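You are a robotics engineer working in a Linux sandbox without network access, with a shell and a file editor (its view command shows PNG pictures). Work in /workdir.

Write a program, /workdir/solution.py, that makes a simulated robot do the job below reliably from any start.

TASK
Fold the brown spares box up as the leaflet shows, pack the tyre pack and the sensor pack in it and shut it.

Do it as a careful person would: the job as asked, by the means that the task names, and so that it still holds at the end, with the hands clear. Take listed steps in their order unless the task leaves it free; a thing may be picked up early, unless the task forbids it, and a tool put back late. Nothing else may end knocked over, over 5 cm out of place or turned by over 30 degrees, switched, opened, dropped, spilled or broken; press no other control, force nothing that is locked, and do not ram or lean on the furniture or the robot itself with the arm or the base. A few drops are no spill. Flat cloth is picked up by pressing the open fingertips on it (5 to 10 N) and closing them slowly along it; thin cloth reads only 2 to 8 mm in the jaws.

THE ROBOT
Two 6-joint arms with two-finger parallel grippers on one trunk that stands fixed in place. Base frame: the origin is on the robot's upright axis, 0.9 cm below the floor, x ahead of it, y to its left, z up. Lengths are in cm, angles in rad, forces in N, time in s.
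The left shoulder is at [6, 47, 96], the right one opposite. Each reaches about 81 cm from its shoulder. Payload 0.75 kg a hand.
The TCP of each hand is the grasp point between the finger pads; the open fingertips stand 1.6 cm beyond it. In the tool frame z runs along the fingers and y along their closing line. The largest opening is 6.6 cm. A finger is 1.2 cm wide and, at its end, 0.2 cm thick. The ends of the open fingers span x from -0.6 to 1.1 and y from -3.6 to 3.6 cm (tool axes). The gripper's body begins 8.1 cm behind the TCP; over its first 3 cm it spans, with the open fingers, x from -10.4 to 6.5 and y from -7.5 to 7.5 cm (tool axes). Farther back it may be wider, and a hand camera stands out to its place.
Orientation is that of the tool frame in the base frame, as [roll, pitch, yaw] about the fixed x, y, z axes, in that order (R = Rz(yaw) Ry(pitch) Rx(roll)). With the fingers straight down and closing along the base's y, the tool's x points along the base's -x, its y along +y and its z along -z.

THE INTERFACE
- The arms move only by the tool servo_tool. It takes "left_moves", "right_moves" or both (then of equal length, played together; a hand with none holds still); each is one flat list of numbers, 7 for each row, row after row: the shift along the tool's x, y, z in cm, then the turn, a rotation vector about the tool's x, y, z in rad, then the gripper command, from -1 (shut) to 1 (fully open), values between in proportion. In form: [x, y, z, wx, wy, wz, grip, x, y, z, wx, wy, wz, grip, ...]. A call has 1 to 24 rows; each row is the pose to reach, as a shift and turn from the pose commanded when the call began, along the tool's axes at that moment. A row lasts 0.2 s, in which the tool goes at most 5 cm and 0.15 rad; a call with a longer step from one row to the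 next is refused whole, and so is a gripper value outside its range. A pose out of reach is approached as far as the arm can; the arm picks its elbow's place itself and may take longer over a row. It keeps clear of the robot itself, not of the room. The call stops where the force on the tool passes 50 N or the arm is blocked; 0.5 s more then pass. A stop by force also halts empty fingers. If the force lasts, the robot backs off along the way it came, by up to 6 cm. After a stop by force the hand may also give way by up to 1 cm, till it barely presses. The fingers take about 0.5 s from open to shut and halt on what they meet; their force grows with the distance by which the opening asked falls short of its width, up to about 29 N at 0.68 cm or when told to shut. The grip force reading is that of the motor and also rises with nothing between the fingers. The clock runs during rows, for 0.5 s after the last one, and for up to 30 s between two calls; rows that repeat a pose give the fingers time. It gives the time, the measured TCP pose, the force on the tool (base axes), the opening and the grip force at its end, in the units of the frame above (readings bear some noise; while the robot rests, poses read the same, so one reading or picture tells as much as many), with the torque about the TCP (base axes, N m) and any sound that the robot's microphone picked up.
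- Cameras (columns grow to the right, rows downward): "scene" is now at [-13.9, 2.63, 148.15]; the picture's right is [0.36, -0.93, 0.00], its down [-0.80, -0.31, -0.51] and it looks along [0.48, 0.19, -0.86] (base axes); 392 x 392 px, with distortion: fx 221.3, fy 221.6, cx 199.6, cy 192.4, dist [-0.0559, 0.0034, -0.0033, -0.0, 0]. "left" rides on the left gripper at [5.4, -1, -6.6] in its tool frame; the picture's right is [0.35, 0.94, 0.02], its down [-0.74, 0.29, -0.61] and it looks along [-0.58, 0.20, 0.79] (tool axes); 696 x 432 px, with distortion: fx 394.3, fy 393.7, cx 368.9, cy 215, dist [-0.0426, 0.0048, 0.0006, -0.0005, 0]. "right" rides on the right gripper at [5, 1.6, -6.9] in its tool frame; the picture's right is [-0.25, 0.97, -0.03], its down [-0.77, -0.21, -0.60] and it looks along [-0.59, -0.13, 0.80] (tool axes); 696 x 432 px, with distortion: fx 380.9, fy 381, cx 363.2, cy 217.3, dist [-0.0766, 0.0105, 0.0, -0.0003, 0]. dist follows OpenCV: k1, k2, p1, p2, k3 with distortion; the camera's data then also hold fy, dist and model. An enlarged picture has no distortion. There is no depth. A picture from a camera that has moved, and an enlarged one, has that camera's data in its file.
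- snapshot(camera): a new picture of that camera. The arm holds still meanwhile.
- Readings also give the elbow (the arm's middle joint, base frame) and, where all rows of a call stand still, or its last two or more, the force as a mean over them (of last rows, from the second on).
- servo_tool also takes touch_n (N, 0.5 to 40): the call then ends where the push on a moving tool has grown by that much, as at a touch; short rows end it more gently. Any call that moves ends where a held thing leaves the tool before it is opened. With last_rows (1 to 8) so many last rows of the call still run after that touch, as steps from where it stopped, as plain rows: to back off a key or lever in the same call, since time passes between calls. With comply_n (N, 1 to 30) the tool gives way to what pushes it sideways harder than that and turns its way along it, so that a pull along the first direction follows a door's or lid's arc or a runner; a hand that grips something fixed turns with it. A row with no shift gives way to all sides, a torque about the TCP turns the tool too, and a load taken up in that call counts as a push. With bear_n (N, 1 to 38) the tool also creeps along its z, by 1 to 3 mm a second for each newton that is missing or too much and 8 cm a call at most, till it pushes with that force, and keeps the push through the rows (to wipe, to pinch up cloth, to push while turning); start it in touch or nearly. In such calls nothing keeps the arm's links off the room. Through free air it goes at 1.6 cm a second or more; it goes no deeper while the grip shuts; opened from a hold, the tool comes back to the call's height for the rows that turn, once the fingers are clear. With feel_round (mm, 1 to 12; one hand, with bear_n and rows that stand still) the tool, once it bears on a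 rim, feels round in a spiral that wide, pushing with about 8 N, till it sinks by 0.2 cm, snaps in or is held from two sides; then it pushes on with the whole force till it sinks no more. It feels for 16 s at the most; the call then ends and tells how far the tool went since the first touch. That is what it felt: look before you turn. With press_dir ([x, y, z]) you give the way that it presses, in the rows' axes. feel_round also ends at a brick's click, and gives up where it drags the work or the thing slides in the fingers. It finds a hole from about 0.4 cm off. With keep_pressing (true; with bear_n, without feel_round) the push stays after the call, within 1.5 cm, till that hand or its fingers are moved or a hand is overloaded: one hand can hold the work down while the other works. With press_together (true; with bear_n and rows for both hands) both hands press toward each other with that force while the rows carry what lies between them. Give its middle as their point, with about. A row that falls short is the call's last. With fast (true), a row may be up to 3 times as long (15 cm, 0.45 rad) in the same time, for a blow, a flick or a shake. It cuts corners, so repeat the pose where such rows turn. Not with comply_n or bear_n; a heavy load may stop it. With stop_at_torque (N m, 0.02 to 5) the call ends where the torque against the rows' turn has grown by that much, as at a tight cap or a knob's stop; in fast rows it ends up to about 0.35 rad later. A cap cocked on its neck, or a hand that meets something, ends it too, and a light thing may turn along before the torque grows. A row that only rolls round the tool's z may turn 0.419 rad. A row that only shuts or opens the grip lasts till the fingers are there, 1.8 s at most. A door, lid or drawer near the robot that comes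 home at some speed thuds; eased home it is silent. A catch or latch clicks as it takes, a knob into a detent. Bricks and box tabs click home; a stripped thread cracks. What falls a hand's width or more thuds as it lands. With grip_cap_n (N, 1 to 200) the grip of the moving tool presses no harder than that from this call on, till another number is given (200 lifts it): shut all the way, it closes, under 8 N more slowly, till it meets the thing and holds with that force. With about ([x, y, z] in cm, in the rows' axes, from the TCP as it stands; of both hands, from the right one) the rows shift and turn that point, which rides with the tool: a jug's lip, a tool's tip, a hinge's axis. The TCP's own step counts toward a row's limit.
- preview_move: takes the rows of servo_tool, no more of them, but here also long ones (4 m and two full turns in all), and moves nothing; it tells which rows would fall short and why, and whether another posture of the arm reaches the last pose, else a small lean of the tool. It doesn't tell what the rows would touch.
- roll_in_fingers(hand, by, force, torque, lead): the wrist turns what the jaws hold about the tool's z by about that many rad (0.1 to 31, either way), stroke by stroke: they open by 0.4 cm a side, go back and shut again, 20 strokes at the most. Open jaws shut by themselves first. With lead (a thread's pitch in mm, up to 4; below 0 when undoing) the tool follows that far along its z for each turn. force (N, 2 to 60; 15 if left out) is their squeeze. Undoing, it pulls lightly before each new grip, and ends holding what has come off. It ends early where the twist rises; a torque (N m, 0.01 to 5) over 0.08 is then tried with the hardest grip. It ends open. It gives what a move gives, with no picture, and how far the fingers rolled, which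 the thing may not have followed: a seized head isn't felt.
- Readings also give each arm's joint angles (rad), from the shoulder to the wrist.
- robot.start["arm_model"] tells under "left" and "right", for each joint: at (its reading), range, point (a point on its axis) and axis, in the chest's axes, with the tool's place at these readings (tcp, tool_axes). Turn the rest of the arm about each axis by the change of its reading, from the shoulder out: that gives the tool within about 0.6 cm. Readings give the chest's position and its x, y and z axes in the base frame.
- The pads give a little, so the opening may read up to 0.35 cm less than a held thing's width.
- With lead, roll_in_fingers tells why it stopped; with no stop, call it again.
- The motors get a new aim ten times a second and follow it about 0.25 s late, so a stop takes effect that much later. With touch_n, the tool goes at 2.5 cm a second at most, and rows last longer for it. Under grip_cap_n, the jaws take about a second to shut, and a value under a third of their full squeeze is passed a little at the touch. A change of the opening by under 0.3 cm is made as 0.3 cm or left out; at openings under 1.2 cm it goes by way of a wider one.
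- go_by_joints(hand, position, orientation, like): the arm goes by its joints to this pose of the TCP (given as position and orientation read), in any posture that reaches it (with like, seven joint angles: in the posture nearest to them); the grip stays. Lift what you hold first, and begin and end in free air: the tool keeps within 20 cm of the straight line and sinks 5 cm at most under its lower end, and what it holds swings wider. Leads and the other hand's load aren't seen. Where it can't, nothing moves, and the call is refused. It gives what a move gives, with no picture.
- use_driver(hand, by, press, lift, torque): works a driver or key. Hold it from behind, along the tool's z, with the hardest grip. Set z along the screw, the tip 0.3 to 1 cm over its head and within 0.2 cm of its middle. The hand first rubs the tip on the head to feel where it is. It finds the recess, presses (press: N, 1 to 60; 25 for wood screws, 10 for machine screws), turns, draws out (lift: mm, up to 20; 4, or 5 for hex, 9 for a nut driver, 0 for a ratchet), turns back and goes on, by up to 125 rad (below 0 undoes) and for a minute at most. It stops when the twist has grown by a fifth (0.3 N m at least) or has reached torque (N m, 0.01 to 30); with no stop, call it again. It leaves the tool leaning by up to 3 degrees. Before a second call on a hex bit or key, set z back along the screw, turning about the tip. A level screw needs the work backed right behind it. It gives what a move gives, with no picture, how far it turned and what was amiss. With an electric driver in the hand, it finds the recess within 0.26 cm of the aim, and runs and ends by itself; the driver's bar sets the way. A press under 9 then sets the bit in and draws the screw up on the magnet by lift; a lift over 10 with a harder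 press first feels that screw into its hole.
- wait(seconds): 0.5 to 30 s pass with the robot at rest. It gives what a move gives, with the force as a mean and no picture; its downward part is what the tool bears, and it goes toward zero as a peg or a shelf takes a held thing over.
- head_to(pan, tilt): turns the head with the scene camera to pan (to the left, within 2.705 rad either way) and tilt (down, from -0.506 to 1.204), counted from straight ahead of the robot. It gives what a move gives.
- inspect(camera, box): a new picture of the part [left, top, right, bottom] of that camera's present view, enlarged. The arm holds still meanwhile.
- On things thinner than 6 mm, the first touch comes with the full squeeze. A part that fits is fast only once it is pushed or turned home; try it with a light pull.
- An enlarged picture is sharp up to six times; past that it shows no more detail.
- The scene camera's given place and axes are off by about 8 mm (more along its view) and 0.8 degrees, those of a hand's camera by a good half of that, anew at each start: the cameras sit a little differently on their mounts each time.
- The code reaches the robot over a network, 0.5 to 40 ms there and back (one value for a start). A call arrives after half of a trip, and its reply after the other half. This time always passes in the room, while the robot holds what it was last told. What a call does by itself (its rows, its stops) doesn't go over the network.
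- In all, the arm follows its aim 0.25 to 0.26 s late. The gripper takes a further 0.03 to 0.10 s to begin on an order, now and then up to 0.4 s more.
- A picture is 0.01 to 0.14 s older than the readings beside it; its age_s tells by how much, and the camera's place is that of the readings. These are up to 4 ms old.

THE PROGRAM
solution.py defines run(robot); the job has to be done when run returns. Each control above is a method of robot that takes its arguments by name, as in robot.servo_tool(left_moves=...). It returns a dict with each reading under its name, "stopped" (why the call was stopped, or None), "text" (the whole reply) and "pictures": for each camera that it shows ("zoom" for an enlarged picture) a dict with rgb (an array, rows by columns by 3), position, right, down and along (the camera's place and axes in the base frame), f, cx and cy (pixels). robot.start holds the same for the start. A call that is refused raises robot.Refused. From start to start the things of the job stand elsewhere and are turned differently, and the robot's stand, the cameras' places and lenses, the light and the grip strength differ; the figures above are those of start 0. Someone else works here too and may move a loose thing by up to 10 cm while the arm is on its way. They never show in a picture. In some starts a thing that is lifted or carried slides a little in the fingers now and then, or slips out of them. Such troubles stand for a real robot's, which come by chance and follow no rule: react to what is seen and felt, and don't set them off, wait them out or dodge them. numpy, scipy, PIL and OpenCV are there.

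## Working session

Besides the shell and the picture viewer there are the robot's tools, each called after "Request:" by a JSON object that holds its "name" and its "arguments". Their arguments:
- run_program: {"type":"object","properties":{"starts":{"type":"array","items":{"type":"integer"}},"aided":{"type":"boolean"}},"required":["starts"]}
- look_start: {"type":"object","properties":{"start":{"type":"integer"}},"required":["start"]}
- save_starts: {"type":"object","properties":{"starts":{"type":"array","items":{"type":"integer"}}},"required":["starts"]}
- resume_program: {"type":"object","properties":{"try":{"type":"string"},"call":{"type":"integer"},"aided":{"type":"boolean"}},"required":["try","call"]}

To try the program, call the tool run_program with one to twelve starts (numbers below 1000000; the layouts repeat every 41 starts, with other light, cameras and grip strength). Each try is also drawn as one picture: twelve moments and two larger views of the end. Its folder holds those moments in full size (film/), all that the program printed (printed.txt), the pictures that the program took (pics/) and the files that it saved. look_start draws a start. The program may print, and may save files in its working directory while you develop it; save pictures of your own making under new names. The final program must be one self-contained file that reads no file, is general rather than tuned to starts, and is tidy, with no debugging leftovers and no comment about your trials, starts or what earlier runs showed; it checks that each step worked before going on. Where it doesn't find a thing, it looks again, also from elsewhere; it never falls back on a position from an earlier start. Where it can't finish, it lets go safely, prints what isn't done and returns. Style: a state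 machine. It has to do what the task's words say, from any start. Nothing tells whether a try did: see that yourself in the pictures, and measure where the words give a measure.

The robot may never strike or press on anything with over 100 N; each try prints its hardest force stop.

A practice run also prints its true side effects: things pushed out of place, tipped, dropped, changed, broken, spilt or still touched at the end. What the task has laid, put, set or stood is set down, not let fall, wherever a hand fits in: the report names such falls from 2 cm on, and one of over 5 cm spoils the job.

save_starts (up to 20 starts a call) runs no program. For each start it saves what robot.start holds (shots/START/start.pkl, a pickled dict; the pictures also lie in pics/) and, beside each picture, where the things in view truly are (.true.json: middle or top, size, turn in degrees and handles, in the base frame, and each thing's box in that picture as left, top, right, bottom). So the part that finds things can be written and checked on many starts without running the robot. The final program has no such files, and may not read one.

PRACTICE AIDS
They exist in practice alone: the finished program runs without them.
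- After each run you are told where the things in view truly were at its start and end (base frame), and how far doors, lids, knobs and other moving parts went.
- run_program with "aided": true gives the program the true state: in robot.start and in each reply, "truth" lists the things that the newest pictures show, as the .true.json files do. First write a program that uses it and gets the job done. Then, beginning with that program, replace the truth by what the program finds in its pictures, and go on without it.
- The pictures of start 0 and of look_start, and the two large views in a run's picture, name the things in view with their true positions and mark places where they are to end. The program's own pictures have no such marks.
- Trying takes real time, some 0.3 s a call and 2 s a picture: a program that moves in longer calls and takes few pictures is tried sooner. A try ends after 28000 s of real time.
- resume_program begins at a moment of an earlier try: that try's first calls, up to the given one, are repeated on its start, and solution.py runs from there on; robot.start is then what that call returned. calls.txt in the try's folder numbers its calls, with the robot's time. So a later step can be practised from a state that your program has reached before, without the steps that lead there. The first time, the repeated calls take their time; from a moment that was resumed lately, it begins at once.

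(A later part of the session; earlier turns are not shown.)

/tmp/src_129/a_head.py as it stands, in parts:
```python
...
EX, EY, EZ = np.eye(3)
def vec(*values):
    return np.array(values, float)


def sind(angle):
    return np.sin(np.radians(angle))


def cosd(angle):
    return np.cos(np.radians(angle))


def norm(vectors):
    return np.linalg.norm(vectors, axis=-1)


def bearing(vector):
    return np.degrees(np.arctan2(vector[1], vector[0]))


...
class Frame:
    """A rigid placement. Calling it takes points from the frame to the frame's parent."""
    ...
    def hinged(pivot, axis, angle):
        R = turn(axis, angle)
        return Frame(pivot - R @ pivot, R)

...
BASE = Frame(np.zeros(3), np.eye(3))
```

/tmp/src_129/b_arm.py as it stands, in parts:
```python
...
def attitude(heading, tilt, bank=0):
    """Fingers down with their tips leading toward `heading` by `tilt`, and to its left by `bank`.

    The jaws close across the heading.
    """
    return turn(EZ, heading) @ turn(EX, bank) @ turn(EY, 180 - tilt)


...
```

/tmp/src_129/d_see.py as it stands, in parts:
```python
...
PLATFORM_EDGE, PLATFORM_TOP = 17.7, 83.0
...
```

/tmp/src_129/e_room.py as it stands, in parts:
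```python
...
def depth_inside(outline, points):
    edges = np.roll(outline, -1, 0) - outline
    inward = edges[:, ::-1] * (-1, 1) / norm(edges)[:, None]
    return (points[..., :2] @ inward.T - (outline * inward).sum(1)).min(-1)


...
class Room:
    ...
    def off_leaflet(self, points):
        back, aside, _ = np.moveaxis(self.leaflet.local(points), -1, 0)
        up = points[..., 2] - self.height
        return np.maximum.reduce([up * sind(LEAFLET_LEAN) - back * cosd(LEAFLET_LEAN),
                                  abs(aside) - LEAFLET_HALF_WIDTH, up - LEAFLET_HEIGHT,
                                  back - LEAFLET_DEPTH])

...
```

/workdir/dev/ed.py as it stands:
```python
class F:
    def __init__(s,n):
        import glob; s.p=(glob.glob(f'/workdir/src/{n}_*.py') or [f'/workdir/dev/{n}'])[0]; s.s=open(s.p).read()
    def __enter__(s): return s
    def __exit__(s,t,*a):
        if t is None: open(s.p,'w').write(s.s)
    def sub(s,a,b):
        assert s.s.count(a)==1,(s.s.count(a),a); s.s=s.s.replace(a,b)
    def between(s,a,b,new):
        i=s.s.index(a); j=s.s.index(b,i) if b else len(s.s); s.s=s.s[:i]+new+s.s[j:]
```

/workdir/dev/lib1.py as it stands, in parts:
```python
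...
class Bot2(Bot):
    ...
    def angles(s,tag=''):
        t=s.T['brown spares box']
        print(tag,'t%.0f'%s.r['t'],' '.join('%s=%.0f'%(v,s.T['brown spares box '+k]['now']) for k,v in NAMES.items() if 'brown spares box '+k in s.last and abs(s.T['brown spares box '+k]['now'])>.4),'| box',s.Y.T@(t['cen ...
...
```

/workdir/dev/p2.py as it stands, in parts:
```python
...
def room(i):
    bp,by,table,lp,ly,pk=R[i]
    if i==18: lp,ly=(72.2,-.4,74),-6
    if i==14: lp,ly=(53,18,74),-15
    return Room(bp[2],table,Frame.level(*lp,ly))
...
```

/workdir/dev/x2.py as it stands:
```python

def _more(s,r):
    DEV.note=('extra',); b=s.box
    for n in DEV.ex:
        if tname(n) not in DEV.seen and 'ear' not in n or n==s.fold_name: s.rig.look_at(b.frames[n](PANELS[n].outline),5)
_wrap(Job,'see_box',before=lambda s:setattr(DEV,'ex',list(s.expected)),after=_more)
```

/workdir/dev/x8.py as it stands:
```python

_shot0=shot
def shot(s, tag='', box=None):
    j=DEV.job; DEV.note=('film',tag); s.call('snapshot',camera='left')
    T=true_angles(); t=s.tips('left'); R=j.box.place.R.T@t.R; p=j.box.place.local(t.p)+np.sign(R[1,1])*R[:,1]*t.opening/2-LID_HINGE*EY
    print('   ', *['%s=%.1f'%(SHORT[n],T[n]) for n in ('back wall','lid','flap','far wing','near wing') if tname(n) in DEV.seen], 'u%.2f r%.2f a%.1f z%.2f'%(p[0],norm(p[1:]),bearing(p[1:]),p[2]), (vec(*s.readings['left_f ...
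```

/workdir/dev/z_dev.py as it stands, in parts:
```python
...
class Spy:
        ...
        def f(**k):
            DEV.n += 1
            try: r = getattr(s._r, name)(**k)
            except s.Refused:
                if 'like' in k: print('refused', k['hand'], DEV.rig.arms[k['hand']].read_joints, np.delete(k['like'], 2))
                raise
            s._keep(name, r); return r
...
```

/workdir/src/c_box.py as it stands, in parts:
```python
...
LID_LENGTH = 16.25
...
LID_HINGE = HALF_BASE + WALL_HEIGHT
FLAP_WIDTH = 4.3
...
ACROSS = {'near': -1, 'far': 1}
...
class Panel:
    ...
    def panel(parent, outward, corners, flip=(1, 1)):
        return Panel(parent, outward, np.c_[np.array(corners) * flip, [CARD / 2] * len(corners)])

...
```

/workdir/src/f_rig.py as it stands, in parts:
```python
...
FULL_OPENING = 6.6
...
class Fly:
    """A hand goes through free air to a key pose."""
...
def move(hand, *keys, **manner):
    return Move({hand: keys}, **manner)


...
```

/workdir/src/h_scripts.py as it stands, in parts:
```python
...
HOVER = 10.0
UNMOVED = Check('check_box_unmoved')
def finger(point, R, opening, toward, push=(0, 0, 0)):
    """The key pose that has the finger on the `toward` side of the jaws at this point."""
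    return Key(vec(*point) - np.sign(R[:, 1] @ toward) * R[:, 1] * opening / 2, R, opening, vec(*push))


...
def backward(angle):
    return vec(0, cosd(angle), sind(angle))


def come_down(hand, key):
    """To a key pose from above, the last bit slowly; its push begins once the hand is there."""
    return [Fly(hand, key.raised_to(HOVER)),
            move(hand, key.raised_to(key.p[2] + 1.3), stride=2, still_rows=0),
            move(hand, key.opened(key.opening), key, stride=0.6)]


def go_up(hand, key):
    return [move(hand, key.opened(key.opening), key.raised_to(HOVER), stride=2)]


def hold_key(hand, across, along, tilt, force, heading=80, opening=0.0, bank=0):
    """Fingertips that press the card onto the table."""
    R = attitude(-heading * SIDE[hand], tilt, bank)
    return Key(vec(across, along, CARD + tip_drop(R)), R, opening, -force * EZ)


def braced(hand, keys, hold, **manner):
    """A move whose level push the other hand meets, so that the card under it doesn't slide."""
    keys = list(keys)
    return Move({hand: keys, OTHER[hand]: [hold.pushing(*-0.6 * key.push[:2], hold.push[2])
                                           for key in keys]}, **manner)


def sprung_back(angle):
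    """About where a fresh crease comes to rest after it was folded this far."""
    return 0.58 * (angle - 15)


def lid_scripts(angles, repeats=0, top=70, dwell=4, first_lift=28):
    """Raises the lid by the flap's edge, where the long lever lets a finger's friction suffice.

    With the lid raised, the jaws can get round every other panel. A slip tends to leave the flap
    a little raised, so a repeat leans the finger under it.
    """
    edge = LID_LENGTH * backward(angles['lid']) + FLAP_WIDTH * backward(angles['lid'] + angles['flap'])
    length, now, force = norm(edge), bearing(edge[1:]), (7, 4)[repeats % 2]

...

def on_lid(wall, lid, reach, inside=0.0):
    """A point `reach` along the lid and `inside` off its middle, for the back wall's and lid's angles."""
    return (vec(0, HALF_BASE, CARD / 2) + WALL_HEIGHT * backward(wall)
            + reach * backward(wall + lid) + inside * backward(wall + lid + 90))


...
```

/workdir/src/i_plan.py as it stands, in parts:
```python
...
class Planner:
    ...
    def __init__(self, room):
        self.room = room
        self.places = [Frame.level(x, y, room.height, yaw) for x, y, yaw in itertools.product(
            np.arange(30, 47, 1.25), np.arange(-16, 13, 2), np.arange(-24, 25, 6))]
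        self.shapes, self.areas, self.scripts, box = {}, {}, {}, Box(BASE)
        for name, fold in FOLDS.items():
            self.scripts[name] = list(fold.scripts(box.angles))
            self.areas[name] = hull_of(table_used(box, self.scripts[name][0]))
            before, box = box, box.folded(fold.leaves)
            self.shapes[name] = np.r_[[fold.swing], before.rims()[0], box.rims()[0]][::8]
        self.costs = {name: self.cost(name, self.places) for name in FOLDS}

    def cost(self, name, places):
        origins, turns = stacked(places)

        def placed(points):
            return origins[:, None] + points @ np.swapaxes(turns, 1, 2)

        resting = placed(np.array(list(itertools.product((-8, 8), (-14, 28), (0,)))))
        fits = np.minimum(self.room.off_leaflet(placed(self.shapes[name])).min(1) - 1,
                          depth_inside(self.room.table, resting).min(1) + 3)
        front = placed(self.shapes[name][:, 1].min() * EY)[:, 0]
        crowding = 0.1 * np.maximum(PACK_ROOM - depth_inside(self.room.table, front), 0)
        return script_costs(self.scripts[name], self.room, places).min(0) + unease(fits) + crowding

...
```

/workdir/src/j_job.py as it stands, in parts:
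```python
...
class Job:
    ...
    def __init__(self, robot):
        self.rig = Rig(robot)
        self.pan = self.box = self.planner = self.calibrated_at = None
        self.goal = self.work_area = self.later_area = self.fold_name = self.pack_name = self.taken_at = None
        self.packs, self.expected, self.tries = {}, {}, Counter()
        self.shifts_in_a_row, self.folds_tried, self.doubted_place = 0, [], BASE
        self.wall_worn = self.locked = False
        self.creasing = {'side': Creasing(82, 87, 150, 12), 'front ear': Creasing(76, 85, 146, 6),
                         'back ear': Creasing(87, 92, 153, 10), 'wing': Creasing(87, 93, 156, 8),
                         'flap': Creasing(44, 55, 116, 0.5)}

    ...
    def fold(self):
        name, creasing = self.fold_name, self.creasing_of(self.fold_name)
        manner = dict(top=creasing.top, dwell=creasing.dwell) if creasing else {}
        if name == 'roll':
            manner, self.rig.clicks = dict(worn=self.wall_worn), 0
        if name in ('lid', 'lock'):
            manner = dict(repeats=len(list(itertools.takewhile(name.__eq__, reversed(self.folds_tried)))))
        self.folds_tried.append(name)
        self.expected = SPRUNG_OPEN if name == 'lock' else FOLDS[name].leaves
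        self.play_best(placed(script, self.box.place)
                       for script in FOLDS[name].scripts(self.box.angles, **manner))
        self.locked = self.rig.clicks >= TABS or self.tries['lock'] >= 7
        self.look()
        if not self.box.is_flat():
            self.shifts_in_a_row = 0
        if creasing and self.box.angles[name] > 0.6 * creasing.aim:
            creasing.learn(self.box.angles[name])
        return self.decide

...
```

Request:
{"name": "resume_program", "arguments": {"try": "135_start89", "call": 229, "aided": true}}

```text
start 89: the program ran to its end; ended at 428 s after 70 calls; force stops 0; side effects: none; picture: runs/140_start89/film.png
truly, at the start (base frame, cm): brown spares box middle [35.3, 15.5, 74.2], turned 11.0 degrees; tyre pack middle [34.1, -19.6, 74.9], turned 132.0 degrees; brown spares box inside top [35.2, 15.7, 74.4], turned 11.0 degrees; sensor pack middle [41.0, -7.2, 75.0], turned -6.0 degrees; brown spares box right side middle [46.4, 17.6, 74.2], turned to -0.0 degrees (shut 90.0, open 0.0); brown spares box back wall middle [33.1, 26.6, 74.2], turned to -0.0 degrees (shut 90.0, open 0.0); brown spares box right back ear middle [44.3, 28.6, 74.2], turned to 0.0 degrees (shut 90.0, open 0.0); spares box leaflet middle [61.4, 24.3, 87.4], turned -74.0 degrees; brown spares box front wall middle [37.4, 4.4, 74.2], turned to -0.0 degrees (shut 90.0, open 0.0); brown spares box left side middle [24.1, 13.4, 74.2], turned to -0.0 degrees (shut 90.0, open 0.0); brown spares box right front ear middle [48.5, 6.5, 74.2], turned to -0.0 degrees (shut 90.0, open 0.0); brown spares box left back ear middle [22.1, 24.4, 74.2], turned to 0.0 degrees (shut 90.0, open 0.0); brown spares box lid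 middle [31.1, 37.2, 74.2], turned to 0.0 degrees (shut 90.0, open 0.0); brown spares box right lid wing middle [41.2, 39.5, 74.2], turned to 0.0 degrees (shut 90.0, open 0.0); brown spares box wall top middle [37.9, 1.4, 74.2], turned to -0.0 degrees (shut 90.0, open 0.0); brown spares box left front ear middle [26.2, 2.3, 74.2], turned to -0.0 degrees (shut 90.0, open 0.0)
truly, at the end (base frame, cm): brown spares box middle [41.5, -18.2, 74.2], turned 30.0 degrees; tyre pack middle [60.6, -36.2, 74.9], turned 11.0 degrees; brown spares box inside top [41.4, -18.1, 74.4], turned 30.0 degrees; sensor pack middle [29.5, -38.6, 75.0], turned 20.0 degrees; brown spares box left front ear middle [37.2, -33.6, 74.2], turned to 0.0 degrees (shut 90.0, open 0.0); brown spares box inner wall middle [50.0, -33.2, 74.2], turned to -0.0 degrees (shut 90.0, open 0.0); brown spares box left side middle [31.6, -23.8, 74.2], turned to 0.1 degrees (shut 90.0, open 0.0); brown spares box wall top middle [48.6, -30.7, 74.2], turned to 0.0 degrees (shut 90.0, open 0.0); brown spares box front wall middle [47.1, -28.1, 74.2], turned to -0.0 degrees (shut 90.0, open 0.0); spares box leaflet middle [61.4, 24.3, 87.4], turned -74.0 degrees; brown spares box left back ear middle [26.1, -14.0, 74.2], turned to 0.0 degrees (shut 90.0, open 0.0)
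truly, parts that move: brown spares box right side turns from 90 (shut) to 0 (open) degrees: -0 at the start, -0 to -0 on the way, 0 at the end; brown spares box back wall turns from 90 (shut) to 0 (open) degrees: -0 at the start, -0 to -0 on the way, -0 at the end; brown spares box right back ear turns from 90 (shut) to 0 (open) degrees: 0 at the start, 0 to 0 on the way, 0 at the end; brown spares box front wall turns from 90 (shut) to 0 (open) degrees: -0 at the start, -0 to -0 on the way, -0 at the end; brown spares box left side turns from 90 (shut) to 0 (open) degrees: -0 at the start, -0 to 0.1 on the way, 0.1 at the end; brown spares box right front ear turns from 90 (shut) to 0 (open) degrees: -0 at the start, -0 to -0 on the way, 0 at the end; brown spares box left back ear turns from 90 (shut) to 0 (open) degrees: 0 at the start, 0 to 0 on the way, 0 at the end; brown spares box lid turns from 90 (shut) to 0 (open) degrees: 0 at the start, 0 to 0.1 on the way, 0 at the end
```

```bash
cd /workdir; dev/o 1 30
```

```text
== 140_start89
#233 at 42.0 -17.6 30 > lid
#255 > lid
#277 FL=1(7) > lid
#299 FL=3(12) > lid
#299 sim 427 real 143 cpu 14
```

```bash
cd /workdir; cp -r src /tmp/src_140; python3 - <<'EOF'
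import sys; sys.path.insert(0,'dev')
from ed import F
with F('h') as f:
    f.between("def lid_scripts(", "def on_lid(wall",
'''def friction_lift(s, hold, top, force=8):
    """Lifts the lid by a wing's edge: the long lever lets a finger's friction suffice.

    The finger pushes along the wing's crease and close to it, where the card does not give.
    """
    outward = vec(0.36 * s, 0.93, 0)

    def at_edge(gap, height, inward=0.0, down=0.0):
        return finger(vec(9.7 * s, 28.85, height) + gap * outward, attitude(-21 * s, 0, -14), 4.2, EY,
                      -inward * force * outward - down * EZ)

    def lifted(key, angle):
        return key.placed(Frame.hinged(LID_HINGE * EY, EX, angle))

    seating = ((0.4, 3), (0.7, 3), (0.5, 8), (1, 7), (1, 7))
    return [Fly('left', at_edge(0.7, HOVER)), UNMOVED, move('left', at_edge(0.7, 1), stride=2, still_rows=0),
            move('left', at_edge(0.6, 0.05), at_edge(0.6, 0.05, down=10), stride=0.3),
            braced('left', (at_edge(0, 0, *push) for push in seating), hold, on_surface=True, still_rows=0),
            braced('left', (*(lifted(at_edge(0, 0.05, 1), angle) for angle in np.linspace(0, top, 12)),
                            lifted(at_edge(0.3, 0), top), lifted(at_edge(1, 1), top)), hold, stride=1),
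            move('left', at_edge(1, HOVER))]


def lid_scripts(angles, top=70, dwell=4, first_lift=28):
    """Raises the lid, which lets the jaws get round every other panel."""
    edge = LID_LENGTH * backward(angles['lid']) + FLAP_WIDTH * backward(angles['lid'] + angles['flap'])
    length, flat = norm(edge), bearing(edge[1:]) < 4.5
    now = sprung_back(first_lift) if flat else bearing(edge[1:])

    def at(point, lean=20, push=(0, 0, 0), opening=FULL_OPENING):
        return finger(vec(0, LID_HINGE, 0) + point, attitude(0, 0, -lean), opening, EY, push)

    def beyond(gap, height, lean=20):
        return at((0, length + gap, height), lean)

    def under_edge(angle):
        below = min(1.4, length * sind(angle) - 0.3)
        return at(length * backward(angle) - below * vec(0, 0.36, 1), push=(0, -1.5, 0.5),
                  opening=np.interp(angle, (15, 40), (FULL_OPENING, 2.5)))

    for tilt, s in itertools.product((38, 32), ACROSS.values()):
        hold = hold_key('right', 2.5 * s, 11.2, tilt, 20, 90)
        yield [*come_down('right', hold), *(friction_lift(s, hold, first_lift) if flat else [UNMOVED]),
               Fly('left', beyond(1.2, HOVER + 3 * (not flat))),
               move('left', beyond(1, max(length * sind(now) - 2, 0.4)),
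                    *map(under_edge, np.linspace(now - 2, top, 12)), dwell=dwell),
               move('left', *map(under_edge, np.linspace(top, sprung_back(top), 4)),
                    beyond(2, HOVER), beyond(2, HOVER + 7, 9), stride=2),
               *go_up('right', hold)]


''')
with F('j') as f:
    f.sub("""        if name in ('lid', 'lock'):
            manner = dict(repeats=len(list(itertools.takewhile(name.__eq__, reversed(self.folds_tried)))))
        self.folds_tried.append(name)
""","""        if name == 'lock':
            manner = dict(repeats=self.locks_in_a_row)
        self.locks_in_a_row = self.locks_in_a_row + 1 if name == 'lock' else 0
""")
    f.sub("self.shifts_in_a_row, self.folds_tried, self.doubted_place = 0, [], BASE","self.shifts_in_a_row, self.locks_in_a_row, self.doubted_place = 0, 0, BASE")
EOF
dev/rs 135_start89 229 "
_d=Job.decide
def decide(s):
    s.shifts_in_a_row=5; return _d(s)
Job.decide=decide
DEV.film=('lid',); DEV.only='left'; DEV.below=12; DEV.rows=3
DEV.until=lambda s: s.tries['lid']>0" x8.py
```

```text
/workdir/runs/135_start89
```

Request:
{"name": "resume_program", "arguments": {"try": "135_start89", "call": 229, "aided": true}}

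```text
start 89: the program ran to its end; ended at 361 s after 80 calls; force stops 0; side effects: none; picture: runs/141_start89/film.png
truly, at the start (base frame, cm): brown spares box middle [35.3, 15.5, 74.2], turned 11.0 degrees; tyre pack middle [34.1, -19.6, 74.9], turned 132.0 degrees; brown spares box inside top [35.2, 15.7, 74.4], turned 11.0 degrees; sensor pack middle [41.0, -7.2, 75.0], turned -6.0 degrees; brown spares box right side middle [46.4, 17.6, 74.2], turned to -0.0 degrees (shut 90.0, open 0.0); brown spares box back wall middle [33.1, 26.6, 74.2], turned to -0.0 degrees (shut 90.0, open 0.0); brown spares box right back ear middle [44.3, 28.6, 74.2], turned to 0.0 degrees (shut 90.0, open 0.0); spares box leaflet middle [61.4, 24.3, 87.4], turned -74.0 degrees; brown spares box front wall middle [37.4, 4.4, 74.2], turned to -0.0 degrees (shut 90.0, open 0.0); brown spares box left side middle [24.1, 13.4, 74.2], turned to -0.0 degrees (shut 90.0, open 0.0); brown spares box right front ear middle [48.5, 6.5, 74.2], turned to -0.0 degrees (shut 90.0, open 0.0); brown spares box left back ear middle [22.1, 24.4, 74.2], turned to 0.0 degrees (shut 90.0, open 0.0); brown spares box lid middle [31.1, 37.2, 74.2], turned to 0.0 degrees (shut 90.0, open 0.0); brown spares box right lid wing middle [41.2, 39.5, 74.2], turned to 0.0 degrees (shut 90.0, open 0.0); brown spares box wall top middle [37.9, 1.4, 74.2], turned to -0.0 degrees (shut 90.0, open 0.0); brown spares box left front ear middle [26.2, 2.3, 74.2], turned to -0.0 degrees (shut 90.0, open 0.0)
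truly, at the end (base frame, cm): brown spares box middle [41.5, -18.2, 74.2], turned 30.0 degrees; tyre pack middle [60.6, -36.2, 74.9], turned 11.0 degrees; brown spares box inside top [41.4, -18.1, 74.4], turned 30.0 degrees; sensor pack middle [29.5, -38.6, 75.0], turned 20.0 degrees; brown spares box left front ear middle [37.2, -33.6, 74.2], turned to 0.0 degrees (shut 90.0, open 0.0); brown spares box inner wall middle [50.0, -33.2, 74.2], turned to -0.0 degrees (shut 90.0, open 0.0); brown spares box left side middle [31.7, -23.8, 74.2], turned to 0.0 degrees (shut 90.0, open 0.0); brown spares box wall top middle [48.6, -30.7, 74.2], turned to 0.0 degrees (shut 90.0, open 0.0); brown spares box front wall middle [47.1, -28.1, 74.2], turned to -0.0 degrees (shut 90.0, open 0.0); spares box leaflet middle [61.4, 24.3, 87.4], turned -74.0 degrees; brown spares box left back ear middle [26.1, -14.0, 74.2], turned to 0.1 degrees (shut 90.0, open 0.0)
truly, parts that move: brown spares box right side turns from 90 (shut) to 0 (open) degrees: -0 at the start, -0 to -0 on the way, 0 at the end; brown spares box back wall turns from 90 (shut) to 0 (open) degrees: -0 at the start, -0 to -0 on the way, -0 at the end; brown spares box right back ear turns from 90 (shut) to 0 (open) degrees: 0 at the start, 0 to 0 on the way, 0 at the end; brown spares box front wall turns from 90 (shut) to 0 (open) degrees: -0 at the start, -0 to -0 on the way, -0 at the end; brown spares box left side turns from 90 (shut) to 0 (open) degrees: -0 at the start, -0 to -0 on the way, 0 at the end; brown spares box right front ear turns from 90 (shut) to 0 (open) degrees: -0 at the start, -0 to -0 on the way, 0 at the end; brown spares box left back ear turns from 90 (shut) to 0 (open) degrees: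 0 at the start, 0 to 0.1 on the way, 0.1 at the end; brown spares box lid turns from 90 (shut) to 0 (open) degrees: 0 at the start, 0 to 10.8 on the way, 0 at the end
```

```bash
cd /workdir; dev/o 1 40 | sed 's/BW=[^ ]* //'
```

```text
== 141_start89
#233 at 42.0 -17.6 30 > lid
#243     LID=0.0 FL=0.0 fW=0.0 nW=0.0 u10.02 r16.59 a15.8 z4.52 [ 0. -2.  3.]
#245     LID=0.0 FL=0.0 fW=0.0 nW=0.0 u9.89 r15.53 a4.0 z1.09 [ 1. -2.  3.]
#247     LID=0.0 FL=0.0 fW=0.0 nW=0.0 u9.83 r15.45 a0.8 z0.21 [-1.  8.  4.]
#249     LID=0.0 FL=0.0 fW=0.0 nW=0.0 u9.79 r15.61 a-1.0 z-0.27 [ 1. -3. 12.]
#251     LID=0.0 FL=0.0 fW=0.0 nW=0.0 u9.79 r15.61 a-1.0 z-0.27 [ 1. -3. 13.]
#253     LID=0.0 FL=0.0 fW=0.0 nW=0.0 u9.53 r14.86 a-0.8 z-0.20 [ 1. 11.  3.]
#255     LID=0.0 FL=0.0 fW=0.0 nW=0.0 u9.51 r14.86 a-0.8 z-0.20 [ 5.  4. -0.]
#257     LID=3.3 FL=0.0 fW=0.2 nW=0.0 u9.47 r14.81 a2.7 z0.69 [-0. 21.  4.]
#259     LID=10.8 FL=0.0 fW=0.2 nW=0.0 u9.51 r14.89 a10.0 z2.59 [ 2. 22.  2.]
#261     LID=0.0 FL=-0.1 fW=1.4 nW=1.4 u7.90 r13.99 a19.9 z4.76 [-2. 12.  2.]
#263     LID=0.0 FL=-0.1 fW=1.4 nW=1.4 u8.08 r14.16 a26.8 z6.38 [-2. 14.  1.]
#265     LID=0.0 FL=-0.1 fW=1.4 nW=1.4 u10.05 r15.17 a28.0 z7.11 [  2. -15.  -2.]
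#267     LID=0.0 FL=-0.1 fW=1.4 nW=1.4 u10.06 r15.85 a31.1 z8.19 [-0.  0. -6.]
#269     LID=0.0 FL=-0.1 fW=1.4 nW=1.4 u10.20 r17.29 a31.7 z9.09 [  1. -13.  -3.]
#271     LID=0.0 FL=-0.1 fW=1.4 nW=1.4 u10.30 r18.67 a31.9 z9.87 [  2. -12.  -4.]
#273     LID=0.0 FL=-0.1 fW=1.4 nW=1.4 u10.28 r18.68 a32.1 z9.91 [  3. -11.  -2.]
#276     LID=0.0 FL=-0.1 fW=1.4 nW=1.4 u-0.01 r21.93 a16.5 z6.23 [ 0. -2.  4.]
#278     LID=0.0 FL=-0.1 fW=1.4 nW=1.4 u-0.08 r21.55 a5.6 z2.12 [ 2. -3.  4.]
#280     LID=0.0 FL=-0.1 fW=1.4 nW=1.4 u-0.18 r19.63 a2.0 z0.70 [-0.  8.  4.]
#282     LID=0.0 FL=-0.1 fW=1.4 nW=1.4 u-0.16 r19.57 a11.3 z3.82 [-1.  2. -6.]
#284     LID=0.0 FL=-0.1 fW=1.4 nW=1.4 u-0.07 r19.32 a20.6 z6.81 [-3.  1. -7.]
#286     LID=0.0 FL=-0.1 fW=1.4 nW=1.4 u0.09 r19.27 a30.1 z9.68 [ 1.  1. -6.]
#296     LID=0.0 FL=-0.1 fW=1.4 nW=1.4 u-0.13 r19.13 a30.4 z9.68 [-0. -2.  4.]
#298     LID=0.0 FL=-0.1 fW=1.4 nW=1.4 u-0.09 r24.50 a24.0 z9.97 [-1. -9. -2.]
#309 > lid
#309 sim 360 real 91 cpu 10
```

```bash
cd /workdir; cp /tmp/src_140/* src/; python3 - <<'EOF'
import sys; sys.path.insert(0,'dev')
from ed import F
with F('h') as f:
    f.between("def lid_scripts(", "def on_lid(wall",
'''def lid_scripts(angles, repeats=0, top=70, dwell=4, first_lift=28, force=7):
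    """Raises the lid by the flap's edge, where the long lever lets a finger's friction suffice.

    With the lid raised, the jaws can get round every other panel. A slip tends to leave the flap
    a little raised, so a repeat slants the finger to scoop it up.
    """
    edge = LID_LENGTH * backward(angles['lid']) + FLAP_WIDTH * backward(angles['lid'] + angles['flap'])
    length, flat = norm(edge), bearing(edge[1:]) < 4.5
    now = sprung_back(first_lift) if flat else bearing(edge[1:])

    def at(point, lean, push=(0, 0, 0), opening=FULL_OPENING):
        return finger(vec(0, LID_HINGE, 0) + point, attitude(0, 0, -lean), opening, EY, push)

    def beyond(gap, height, lean, push=(0, 0, 0)):
        return at((0, length + gap, height), lean, push)

    def under_edge(angle, lean):
        below = min(1.4, length * sind(angle) - 0.3)
        return at(length * backward(angle) - below * vec(0, sind(lean) / cosd(lean), 1), lean, (0, -1.5, 0.5),
                  np.interp(angle, (15, 40), (FULL_OPENING, 2.5)))

    def off_the_table(hold, lean, rolling):
        seating = [beyond(0, 0, lean, (0, -part * force, -down))
                   for part, down in ((0.4, 3), (0.8, 3), (0.6, 8), (1.2, 7), (1.2, 7))]
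        arc = [at((length - 0.015 * angle) * backward(angle) + 0.05 * EZ, lean - rolling * angle,
                  -force * backward(angle)) for angle in np.linspace(0, first_lift, 15)]
        return [move('left', beyond(0.6, 1, lean), stride=2, still_rows=0),
                move('left', beyond(0.5, 0.05, lean), beyond(0.5, 0.05, lean, (0, 0, -10)), stride=0.3),
                braced('left', seating, hold, on_surface=True, still_rows=0),
                braced('left', [*arc, beyond(1, 10, lean - 9)], hold, stride=1, still_rows=0)]

    for tilt, scoop in itertools.product((30, 40), (36, 28, 20) if repeats % 3 else (0,)):
        hold, lean, steep = hold_key('right', 0, 11.3, tilt, 20, 90), max(scoop, 9), max(scoop, 20)
        yield [*come_down('right', hold),
               Fly('left', beyond(0.6, HOVER, lean) if flat else beyond(1.5, HOVER + 3, steep)), UNMOVED,
               *(off_the_table(hold, lean, 0 if scoop else 0.8) if flat else ()),
               move('left', beyond(1, 8, steep), beyond(1, max(length * sind(now) - 2, 0.4), steep),
                    *(under_edge(angle, steep) for angle in np.linspace(now - 2, top, 12)), dwell=dwell),
               move('left', *(under_edge(angle, steep) for angle in np.linspace(top, sprung_back(top), 4)),
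                    beyond(2, HOVER, steep), beyond(2, HOVER + 7, 9), stride=2),
               *go_up('right', hold)]


''')
EOF
dev/rs 135_start89 229 "
_d=Job.decide
def decide(s):
    s.shifts_in_a_row=5; return _d(s)
Job.decide=decide
DEV.until=lambda s: s.tries['lid']>4 or s.box.angles['lid']>14" x2.py
```

```text
/workdir/runs/135_start89
```

Request:
{"name": "resume_program", "arguments": {"try": "135_start89", "call": 229, "aided": true}}

```text
start 89: the program ran to its end; ended at 508 s after 109 calls; force stops 0; side effects: none; picture: runs/142_start89/film.png
truly, at the start (base frame, cm): brown spares box middle [35.3, 15.5, 74.2], turned 11.0 degrees; tyre pack middle [34.1, -19.6, 74.9], turned 132.0 degrees; brown spares box inside top [35.2, 15.7, 74.4], turned 11.0 degrees; sensor pack middle [41.0, -7.2, 75.0], turned -6.0 degrees; brown spares box right side middle [46.4, 17.6, 74.2], turned to -0.0 degrees (shut 90.0, open 0.0); brown spares box back wall middle [33.1, 26.6, 74.2], turned to -0.0 degrees (shut 90.0, open 0.0); brown spares box right back ear middle [44.3, 28.6, 74.2], turned to 0.0 degrees (shut 90.0, open 0.0); spares box leaflet middle [61.4, 24.3, 87.4], turned -74.0 degrees; brown spares box front wall middle [37.4, 4.4, 74.2], turned to -0.0 degrees (shut 90.0, open 0.0); brown spares box left side middle [24.1, 13.4, 74.2], turned to -0.0 degrees (shut 90.0, open 0.0); brown spares box right front ear middle [48.5, 6.5, 74.2], turned to -0.0 degrees (shut 90.0, open 0.0); brown spares box left back ear middle [22.1, 24.4, 74.2], turned to 0.0 degrees (shut 90.0, open 0.0); brown spares box lid middle [31.1, 37.2, 74.2], turned to 0.0 degrees (shut 90.0, open 0.0); brown spares box right lid wing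 middle [41.2, 39.5, 74.2], turned to 0.0 degrees (shut 90.0, open 0.0); brown spares box wall top middle [37.9, 1.4, 74.2], turned to -0.0 degrees (shut 90.0, open 0.0); brown spares box left front ear middle [26.2, 2.3, 74.2], turned to -0.0 degrees (shut 90.0, open 0.0)
truly, at the end (base frame, cm): brown spares box middle [41.5, -18.2, 74.2], turned 30.0 degrees; tyre pack middle [60.6, -36.2, 74.9], turned 11.0 degrees; brown spares box inside top [41.4, -18.1, 74.4], turned 30.0 degrees; sensor pack middle [29.5, -38.6, 75.0], turned 20.0 degrees; brown spares box left front ear middle [37.2, -33.6, 74.2], turned to -0.0 degrees (shut 90.0, open 0.0); brown spares box inner wall middle [50.0, -33.2, 74.2], turned to -0.0 degrees (shut 90.0, open 0.0); brown spares box left side middle [31.6, -23.8, 74.2], turned to 0.0 degrees (shut 90.0, open 0.0); brown spares box wall top middle [48.6, -30.7, 74.2], turned to -0.0 degrees (shut 90.0, open 0.0); brown spares box front wall middle [47.1, -28.1, 74.2], turned to 0.0 degrees (shut 90.0, open 0.0); spares box leaflet middle [61.4, 24.3, 87.4], turned -74.0 degrees; brown spares box left back ear middle [26.1, -14.0, 74.2], turned to 0.1 degrees (shut 90.0, open 0.0)
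truly, parts that move: brown spares box right side turns from 90 (shut) to 0 (open) degrees: -0 at the start, -0 to -0 on the way, 0 at the end; brown spares box back wall turns from 90 (shut) to 0 (open) degrees: -0 at the start, -0 to -0 on the way, -0 at the end; brown spares box right back ear turns from 90 (shut) to 0 (open) degrees: 0 at the start, 0 to 0.1 on the way, 0.1 at the end; brown spares box front wall turns from 90 (shut) to 0 (open) degrees: -0 at the start, -0 to -0 on the way, 0 at the end; brown spares box left side turns from 90 (shut) to 0 (open) degrees: -0 at the start, -0 to -0 on the way, 0 at the end; brown spares box right front ear turns from 90 (shut) to 0 (open) degrees: -0 at the start, -0 to -0 on the way, 0 at the end; brown spares box left back ear turns from 90 (shut) to 0 (open) degrees: 0 at the start, 0 to 0.1 on the way, 0.1 at the end; brown spares box lid turns from 90 (shut) to 0 (open) degrees: 0 at the start, 0 to 0.2 on the way, 0 at the end
```

```bash
cd /workdir; dev/o 1 40 | sed 's/BW=[^ ]* //'
```

```text
== 142_start89
#233 at 42.0 -17.6 30 > lid
#254 > lid
#275 FL=3(11) > lid
#296 > lid
#317 FL=9(18) > lid
#338 > lid
#338 sim 506 real 212 cpu 16
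```

```bash
cd /workdir; dev/rs 142_start89 275 "
_d=Job.decide
def decide(s):
    s.shifts_in_a_row=5; s.folds_tried=['lid']; return _d(s)
Job.decide=decide
DEV.film=('lid',); DEV.only='left'; DEV.below=12; DEV.rows=2
DEV.until=lambda s: s.tries['lid']>0" x8.py
```

```text
/workdir/runs/142_start89
```

Request:
{"name": "resume_program", "arguments": {"try": "142_start89", "call": 275, "aided": true}}

```text
start 89: the program ran to its end; ended at 458 s after 102 calls; force stops 0; side effects: none; picture: runs/143_start89/film.png
truly, at the start (base frame, cm): brown spares box middle [35.3, 15.5, 74.2], turned 11.0 degrees; tyre pack middle [34.1, -19.6, 74.9], turned 132.0 degrees; brown spares box inside top [35.2, 15.7, 74.4], turned 11.0 degrees; sensor pack middle [41.0, -7.2, 75.0], turned -6.0 degrees; brown spares box right side middle [46.4, 17.6, 74.2], turned to -0.0 degrees (shut 90.0, open 0.0); brown spares box back wall middle [33.1, 26.6, 74.2], turned to -0.0 degrees (shut 90.0, open 0.0); brown spares box right back ear middle [44.3, 28.6, 74.2], turned to 0.0 degrees (shut 90.0, open 0.0); spares box leaflet middle [61.4, 24.3, 87.4], turned -74.0 degrees; brown spares box front wall middle [37.4, 4.4, 74.2], turned to -0.0 degrees (shut 90.0, open 0.0); brown spares box left side middle [24.1, 13.4, 74.2], turned to -0.0 degrees (shut 90.0, open 0.0); brown spares box right front ear middle [48.5, 6.5, 74.2], turned to -0.0 degrees (shut 90.0, open 0.0); brown spares box left back ear middle [22.1, 24.4, 74.2], turned to 0.0 degrees (shut 90.0, open 0.0); brown spares box lid middle [31.1, 37.2, 74.2], turned to 0.0 degrees (shut 90.0, open 0.0); brown spares box right lid wing middle [41.2, 39.5, 74.2], turned to 0.0 degrees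 (shut 90.0, open 0.0); brown spares box wall top middle [37.9, 1.4, 74.2], turned to -0.0 degrees (shut 90.0, open 0.0); brown spares box left front ear middle [26.2, 2.3, 74.2], turned to -0.0 degrees (shut 90.0, open 0.0)
truly, at the end (base frame, cm): brown spares box middle [41.5, -18.2, 74.2], turned 30.0 degrees; tyre pack middle [60.6, -36.2, 74.9], turned 11.0 degrees; brown spares box inside top [41.4, -18.1, 74.4], turned 30.0 degrees; sensor pack middle [29.5, -38.6, 75.0], turned 20.0 degrees; brown spares box left front ear middle [37.2, -33.6, 74.2], turned to 0.0 degrees (shut 90.0, open 0.0); brown spares box inner wall middle [50.0, -33.2, 74.2], turned to -0.0 degrees (shut 90.0, open 0.0); brown spares box left side middle [31.6, -23.8, 74.2], turned to 0.0 degrees (shut 90.0, open 0.0); brown spares box wall top middle [48.6, -30.7, 74.2], turned to -0.0 degrees (shut 90.0, open 0.0); brown spares box front wall middle [47.1, -28.1, 74.2], turned to 0.0 degrees (shut 90.0, open 0.0); spares box leaflet middle [61.4, 24.3, 87.4], turned -74.0 degrees; brown spares box left back ear middle [26.1, -14.0, 74.2], turned to 0.1 degrees (shut 90.0, open 0.0)
truly, parts that move: brown spares box right side turns from 90 (shut) to 0 (open) degrees: -0 at the start, -0 to -0 on the way, 0 at the end; brown spares box back wall turns from 90 (shut) to 0 (open) degrees: -0 at the start, -0 to -0 on the way, -0 at the end; brown spares box right back ear turns from 90 (shut) to 0 (open) degrees: 0 at the start, 0 to 0.1 on the way, 0.1 at the end; brown spares box front wall turns from 90 (shut) to 0 (open) degrees: -0 at the start, -0 to -0 on the way, 0 at the end; brown spares box left side turns from 90 (shut) to 0 (open) degrees: -0 at the start, -0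 to -0 on the way, 0 at the end; brown spares box right front ear turns from 90 (shut) to 0 (open) degrees: -0 at the start, -0 to -0 on the way, 0 at the end; brown spares box left back ear turns from 90 (shut) to 0 (open) degrees: 0 at the start, 0 to 0.1 on the way, 0.1 at the end; brown spares box lid turns from 90 (shut) to 0 (open) degrees: 0 at the start, 0 to 13.9 on the way, 0 at the end
```

```bash
cd /workdir; dev/o 1 26 | sed 's/fW=[^ ]* nW=[^ ]* //'; dev/f 143 4 300 "8:20"
```

```text
== 143_start89
#279 FL=3(11) at 41.9 -17.6 30 > lid
#291     BW=-0.0 LID=0.0 FL=11.0 u-0.13 r22.13 a16.3 z6.22 [ 1. -2.  4.]
#293     BW=-0.0 LID=0.0 FL=11.0 u-0.11 r21.33 a7.0 z2.60 [ 1. -2.  4.]
#295     BW=-0.0 LID=0.0 FL=11.0 u-0.15 r21.30 a2.3 z0.86 [ 0. -2.  3.]
#297     BW=-0.0 LID=0.0 FL=11.0 u-0.12 r21.34 a0.9 z0.32 [2. 5. 3.]
#299     BW=-0.0 LID=0.0 FL=11.0 u-0.09 r21.07 a-0.0 z-0.02 [2. 8. 5.]
#301     BW=-0.0 LID=0.0 FL=11.0 u-0.10 r21.25 a-0.7 z-0.25 [-1. -7. 11.]
#303     BW=-0.0 LID=0.0 FL=11.0 u-0.10 r21.25 a-0.7 z-0.25 [-1. -6. 10.]
#305     BW=-0.0 LID=0.0 FL=11.0 u-0.14 r21.18 a-0.5 z-0.20 [ 2. 21. 20.]
#307     BW=-0.0 LID=0.0 FL=11.1 u-0.20 r20.29 a-0.6 z-0.21 [-1. -1. 12.]
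#309     BW=-0.0 LID=0.0 FL=11.1 u-0.23 r20.19 a-0.6 z-0.20 [-0. 10.  0.]
#311     BW=-0.0 LID=0.0 FL=15.7 u-0.15 r20.03 a0.6 z0.20 [-2.  7. -7.]
#313     BW=-0.0 LID=3.2 FL=18.7 u-0.18 r19.93 a4.7 z1.62 [-2.  7. -8.]
#315     BW=-0.0 LID=7.6 FL=18.7 u-0.19 r19.88 a9.1 z3.13 [-2.  5. -7.]
#317     BW=-0.0 LID=11.5 FL=18.7 u-0.16 r19.83 a13.0 z4.45 [-2.  4. -7.]
#319     BW=-0.0 LID=13.0 FL=24.8 u-0.11 r19.88 a16.6 z5.67 [-2.  2. -9.]
#321     BW=-0.0 LID=13.9 FL=32.0 u-0.06 r19.86 a19.9 z6.76 [ -1.   2. -10.]
#323     BW=-0.0 LID=0.1 FL=10.6 u0.15 r19.69 a25.6 z8.51 [-1.  2. -4.]
#325     BW=-0.0 LID=0.1 FL=10.6 u0.23 r19.66 a28.7 z9.44 [-1.  1. -5.]
#327     BW=-0.0 LID=0.1 FL=10.6 u0.14 r21.66 a26.8 z9.77 [ -2. -10.  -3.]
#329     BW=-0.0 LID=0.1 FL=10.6 u0.24 r23.61 a24.7 z9.89 [ -1. -10.  -4.]
#331     BW=-0.0 LID=0.1 FL=10.6 u0.00 r22.95 a20.3 z7.95 [  0. -10.  -4.]
#333     BW=-0.0 LID=0.1 FL=10.6 u-0.14 r22.22 a12.8 z4.94 [-1. -2.  4.]
#335     BW=-0.0 LID=0.1 FL=10.6 u-0.14 r21.67 a5.5 z2.08 [ 0. -2.  3.]
#337     BW=-0.0 LID=0.1 FL=10.6 u-0.15 r20.58 a1.8 z0.65 [-1.  7.  3.]
#339     BW=-0.0 LID=0.0 FL=17.9 u-0.17 r20.22 a3.5 z1.24 [-0.  7. -6.]
12
```

View /tmp/a.png

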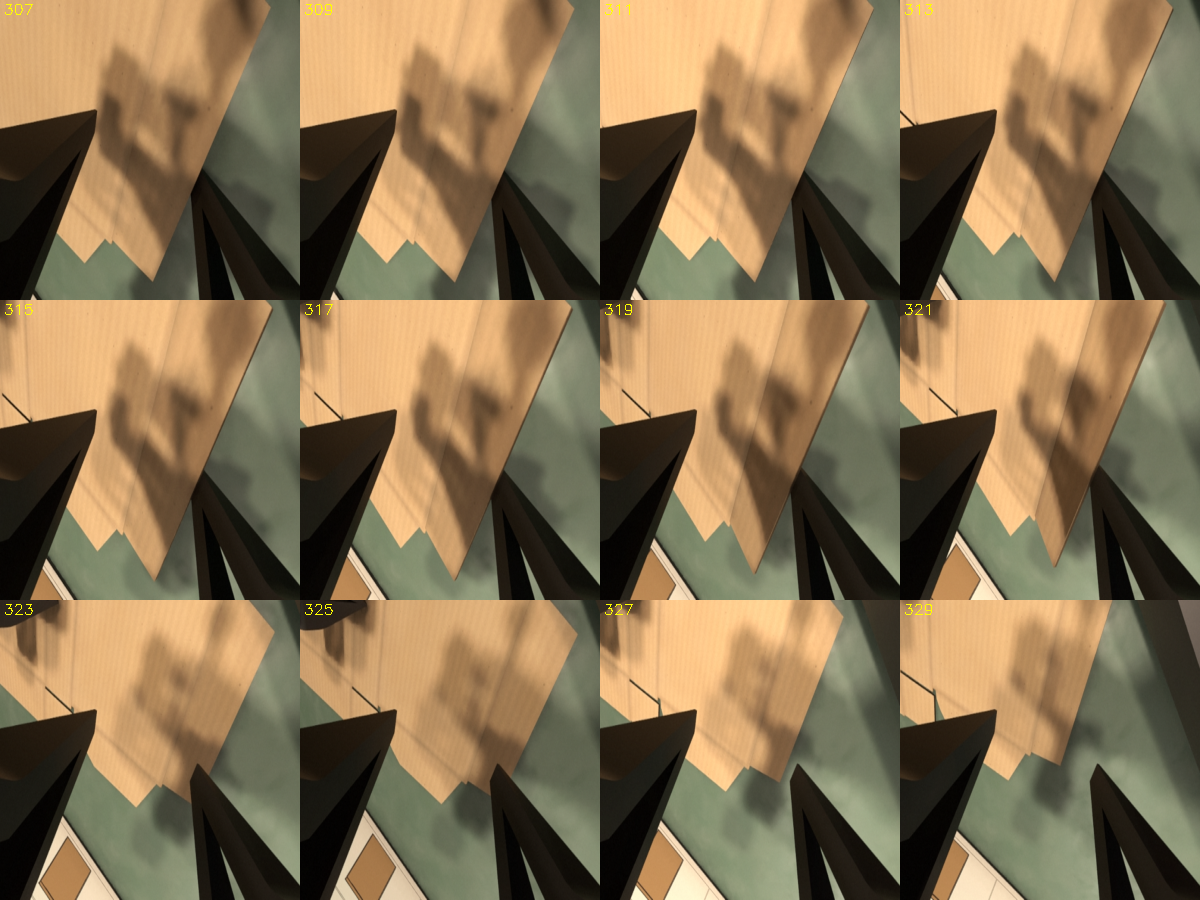

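```bash
cd /workdir; grep -n PLATFORM src/a_head.py; python3 - <<'EOF'
import sys; sys.path.insert(0,'dev')
from ed import F
with F('i') as f:
    f.sub("""        fits = np.minimum(self.room.off_leaflet(placed(self.shapes[name])).min(1) - 1,
                          depth_inside(self.room.table, resting).min(1) + 3)
""","""        card = placed(self.shapes[name])
        fits = np.minimum(np.minimum(self.room.off_leaflet(card), card[..., 0] - PLATFORM_EDGE).min(1) - 1,
                          depth_inside(self.room.table, resting).min(1) + 3)
""")
    f.sub("np.arange(30, 47, 1.25), np.arange(-16, 13, 2), np.arange(-24, 25, 6))","np.arange(30, 47, 1.25), np.arange(-22, 13, 2), np.arange(-24, 31, 6))")
with F('h') as f:
    f.sub("first_lift=28, force=7","first_lift=28, force=6.5")
EOF
cat dev/sim.py; dev/mk; time python3 dev/sim.py "range(20)" 0
```

```text
# plans a whole job offline, with ideal folds and pushes
import sys; sys.path.insert(0,'/workdir/dev')
from lay import *
import L
def sim(i,jit=0):
    room,box,P=layout(i); rs=np.random.RandomState(i+100*jit)
    if jit:
        D=Frame.level(*box.place.p,0); D=D@Frame.level(rs.uniform(-2,2),rs.uniform(-4,4),0,rs.uniform(-4,4))@D.inverse()
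        room=Room(room.height,D(np.c_[room.table,0*room.table[:,0]])[:,:2],D@room.leaflet); box=box.at(D@box.place); P={n:replace(p,place=D@p.place@Frame.level(0,0,0,rs.uniform(0,180))) for n,p in P.items()}
    j=Job.__new__(Job); j.packs=dict(P); j.tries=Counter(); j.locked=False; j.shifts_in_a_row=0; moved=False; j.box=box; j.planner=Planner(room); j.calibrated_at=box.place
    j.creasing={'side': Creasing(82, 87, 150, 12), 'front ear': Creasing(76, 85, 146, 6),'back ear': Creasing(87, 92, 153, 10), 'wing': Creasing(87, 93, 156, 8),'flap': Creasing(48, 57, 110, 0.5)}
    played=[]; j.rig=types.SimpleNamespace(room=room,play=lambda s,c=None:played.append(s)); pl=Plan(room,i); pl.box(box,(235,215,180)); pl.packs(P,0); o=[]; t0=time.time()
    for k in range(70):
        st=j.decide(); nm=st and st.__name__
        if not st: break
        if jit and not moved and nm in ('clear','pack'):
            moved=True; p=j.packs[j.pack_name]
            for _ in range(20):
                q=replace(p,place=Frame(p.place.p+turn(EZ,rs.uniform(0,360))@EX*rs.uniform(4,10),p.place.R))
                if depth_inside(room.table,q.corners()).min()>0 and depth_inside(hull_of(j.box.rims()[0]),q.corners()).max()<0 and min(reach_to(h,q.place.p) for h in SIDE)<70 and all(norm(o.place.p-q.place.p)>8 for o in j.packs.values() if o is not p): j.packs[j.pack_name]=q; o.append('M(%.0f,%.0f)'%tuple(q.place.p[:2])); break
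            continue
        try:
            if nm=='calibrate': j.calibrated_at=j.box.place
            elif nm=='shift': j.shift(); j.box=j.box.at(Frame(j.goal.p.copy(),j.goal.R)); o.append('[%.0f %.0f %.0f]'%(*j.goal.p[:2],j.goal.yaw)+('' if not j.box.is_flat() else played[-1][0].hand[0]+'%.0f'%-played[-1][-2].paths[played[-1][0].hand][0].push[2]+'/%.0f'%norm(j.goal.local(played[-1][-2].paths[played[-1][0].hand][0].p)))); pl.poly(hull_of(j.box.rims()[0]),(150,100,40))
            elif nm=='fold':
                if j.fold_name in('far side','front'): pl.poly(j.work_area,(0,160,160))
                j.box=j.box.folded(FOLDS[j.fold_name].leaves); j.locked|=j.fold_name=='roll'
            elif nm=='pack' and j.pack().__name__=='look': o.append('P')
            else:
                j.clear(); s=played[-1]; h=s[0].hand; p=j.packs[j.pack_name]
                if len(s)>6: k=s[-2].paths[h][0]; q=k.p; yaw=bearing(k.R[:,0]); h='c'
                else: a,b=s[3].paths[h][0].p,s[0].key.p; d=(a-b)*(1,1,0); q=a+3.5*d/norm(d)+rs.normal(0,.8,3); yaw=bearing(d)+90*rs.randint(2)
                pl.poly([p.place.p,q],(0,0,0),closed=False)
                j.packs[j.pack_name]=replace(p,place=Frame.level(*q[:2],room.height,yaw)); o.append(h[0].upper()+j.pack_name[0]); pl.packs({j.pack_name:j.packs[j.pack_name]})
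                j.tries['clear']+=1
                if j.tries['clear']>10: o.append('ENDLESS'); break
        except Trouble as t: o.append('TROUBLE %s %s'%(nm,t)); break
    print(i,jit,'%.0fs'%(time.time()-t0),*o,flush=True); return pl.im
if __name__=='__main__':
    from multiprocessing import Pool
    with Pool(2) as p: ims=p.starmap(sim,[(i,int(sys.argv[2]) if len(sys.argv)>2 else 0) for i in eval(sys.argv[1])],1)
    sheet(ims,5,'/tmp/a.png')
The box is folded, packed and shut.
1 0 6s Cs Ct [42 -10 0]r4/7 [40 -2 6] P P
The box is folded, packed and shut.
0 0 9s Ct Ls Cs [39 -2 0]l4/7 [44 10 0] [39 -6 -6] Cs Cs P P
The box is folded, packed and shut.
3 0 5s Ct [44 -8 0]r4/12 [39 -6 -6] P P
The box is folded, packed and shut.
2 0 10s Ct Ct Ct Cs [42 -18 24]r4/20 Cs [40 -14 6] [39 -8 12] P P
The box is folded, packed and shut.
4 0 6s Cs Ct [40 -8 0]r4/13 P P
The box is folded, packed and shut.
5 0 8s Cs Rt Ct [39 -2 0]l4/6 [42 12 -6] [40 -8 0] Cs P P
The box is folded, packed and shut.
6 0 7s Ct Cs [41 -16 18]r4/9 [40 -14 6] [40 -8 6] [36 -8 6] P P
The box is folded, packed and shut.
7 0 6s Ct Cs [41 -16 18]r4/5 [42 -12 6] [40 -8 12] P P
The box is folded, packed and shut.
8 0 8s Ct Cs [36 -2 -12]r4/11 [41 12 -6] [39 -6 -6] Ct Cs [38 0 -12] P P
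The box is folded, packed and shut.
9 0 6s Ct [39 -2 12]r4/13 Cs [42 -10 0] [39 -2 12] P P
The box is folded, packed and shut.
11 0 6s Ct Cs [42 -12 6]r4/8 [40 -2 6] P P
The box is folded, packed and shut.
10 0 8s Ct Cs [39 -18 6]r4/4 Ct Cs [40 -18 18] [40 -14 6] [39 -10 12] P P
The box is folded, packed and shut.
12 0 6s Ct Cs [40 -8 -6]l4/7 P P
The box is folded, packed and shut.
13 0 7s Ct Cs [38 -2 0]r4/9 Cs [40 -8 0] P P
The box is folded, packed and shut.
15 0 6s Ct [40 -8 0]r4/9 Rs P P
The box is folded, packed and shut.
14 0 8s Cs Rt [34 0 0]r4/12 Cs Ct [40 -22 6] [39 -12 12] [38 -8 0] [35 -10 0] P P
The box is folded, packed and shut.
16 0 6s Ct Cs [40 -12 6]r4/8 [39 -8 0] P P
The box is folded, packed and shut.
17 0 6s Ct Cs [40 -8 0]r4/13 P P
The box is folded, packed and shut.
18 0 5s Cs [40 -8 0]r4/13 P P
The box is folded, packed and shut.
19 0 7s Cs Ct [42 -20 24]r4/8 [42 -12 6] [40 -8 12] P P
real	2m34.067s
user	4m40.879s
sys	0m20.058s
```

```bash
cd /workdir; python3 - <<'EOF'
import sys; sys.path.insert(0,'dev')
from ed import F
with F('i') as f:
    f.sub("""        fits = np.minimum(np.minimum(self.room.off_leaflet(card), card[..., 0] - PLATFORM_EDGE).min(1) - 1,
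                          depth_inside(self.room.table, resting).min(1) + 3)
""","""        fits = np.min([self.room.off_leaflet(card).min(1) - 1, 2 * (card[..., 0].min(1) - PLATFORM_EDGE) - 1,
                       depth_inside(self.room.table, resting).min(1) + 3], 0)
""")
    f.sub("np.arange(30, 47, 1.25), np.arange(-22, 13, 2), np.arange(-24, 31, 6))","np.arange(30, 47, 1.25), np.arange(-16, 13, 2), np.arange(-24, 25, 6))")
EOF
grep -n "^PLATFORM" src/*; dev/rs - - "" x2.py
```

```text
src/d_see.py:3:PLATFORM_EDGE, PLATFORM_TOP = 17.7, 83.0
```

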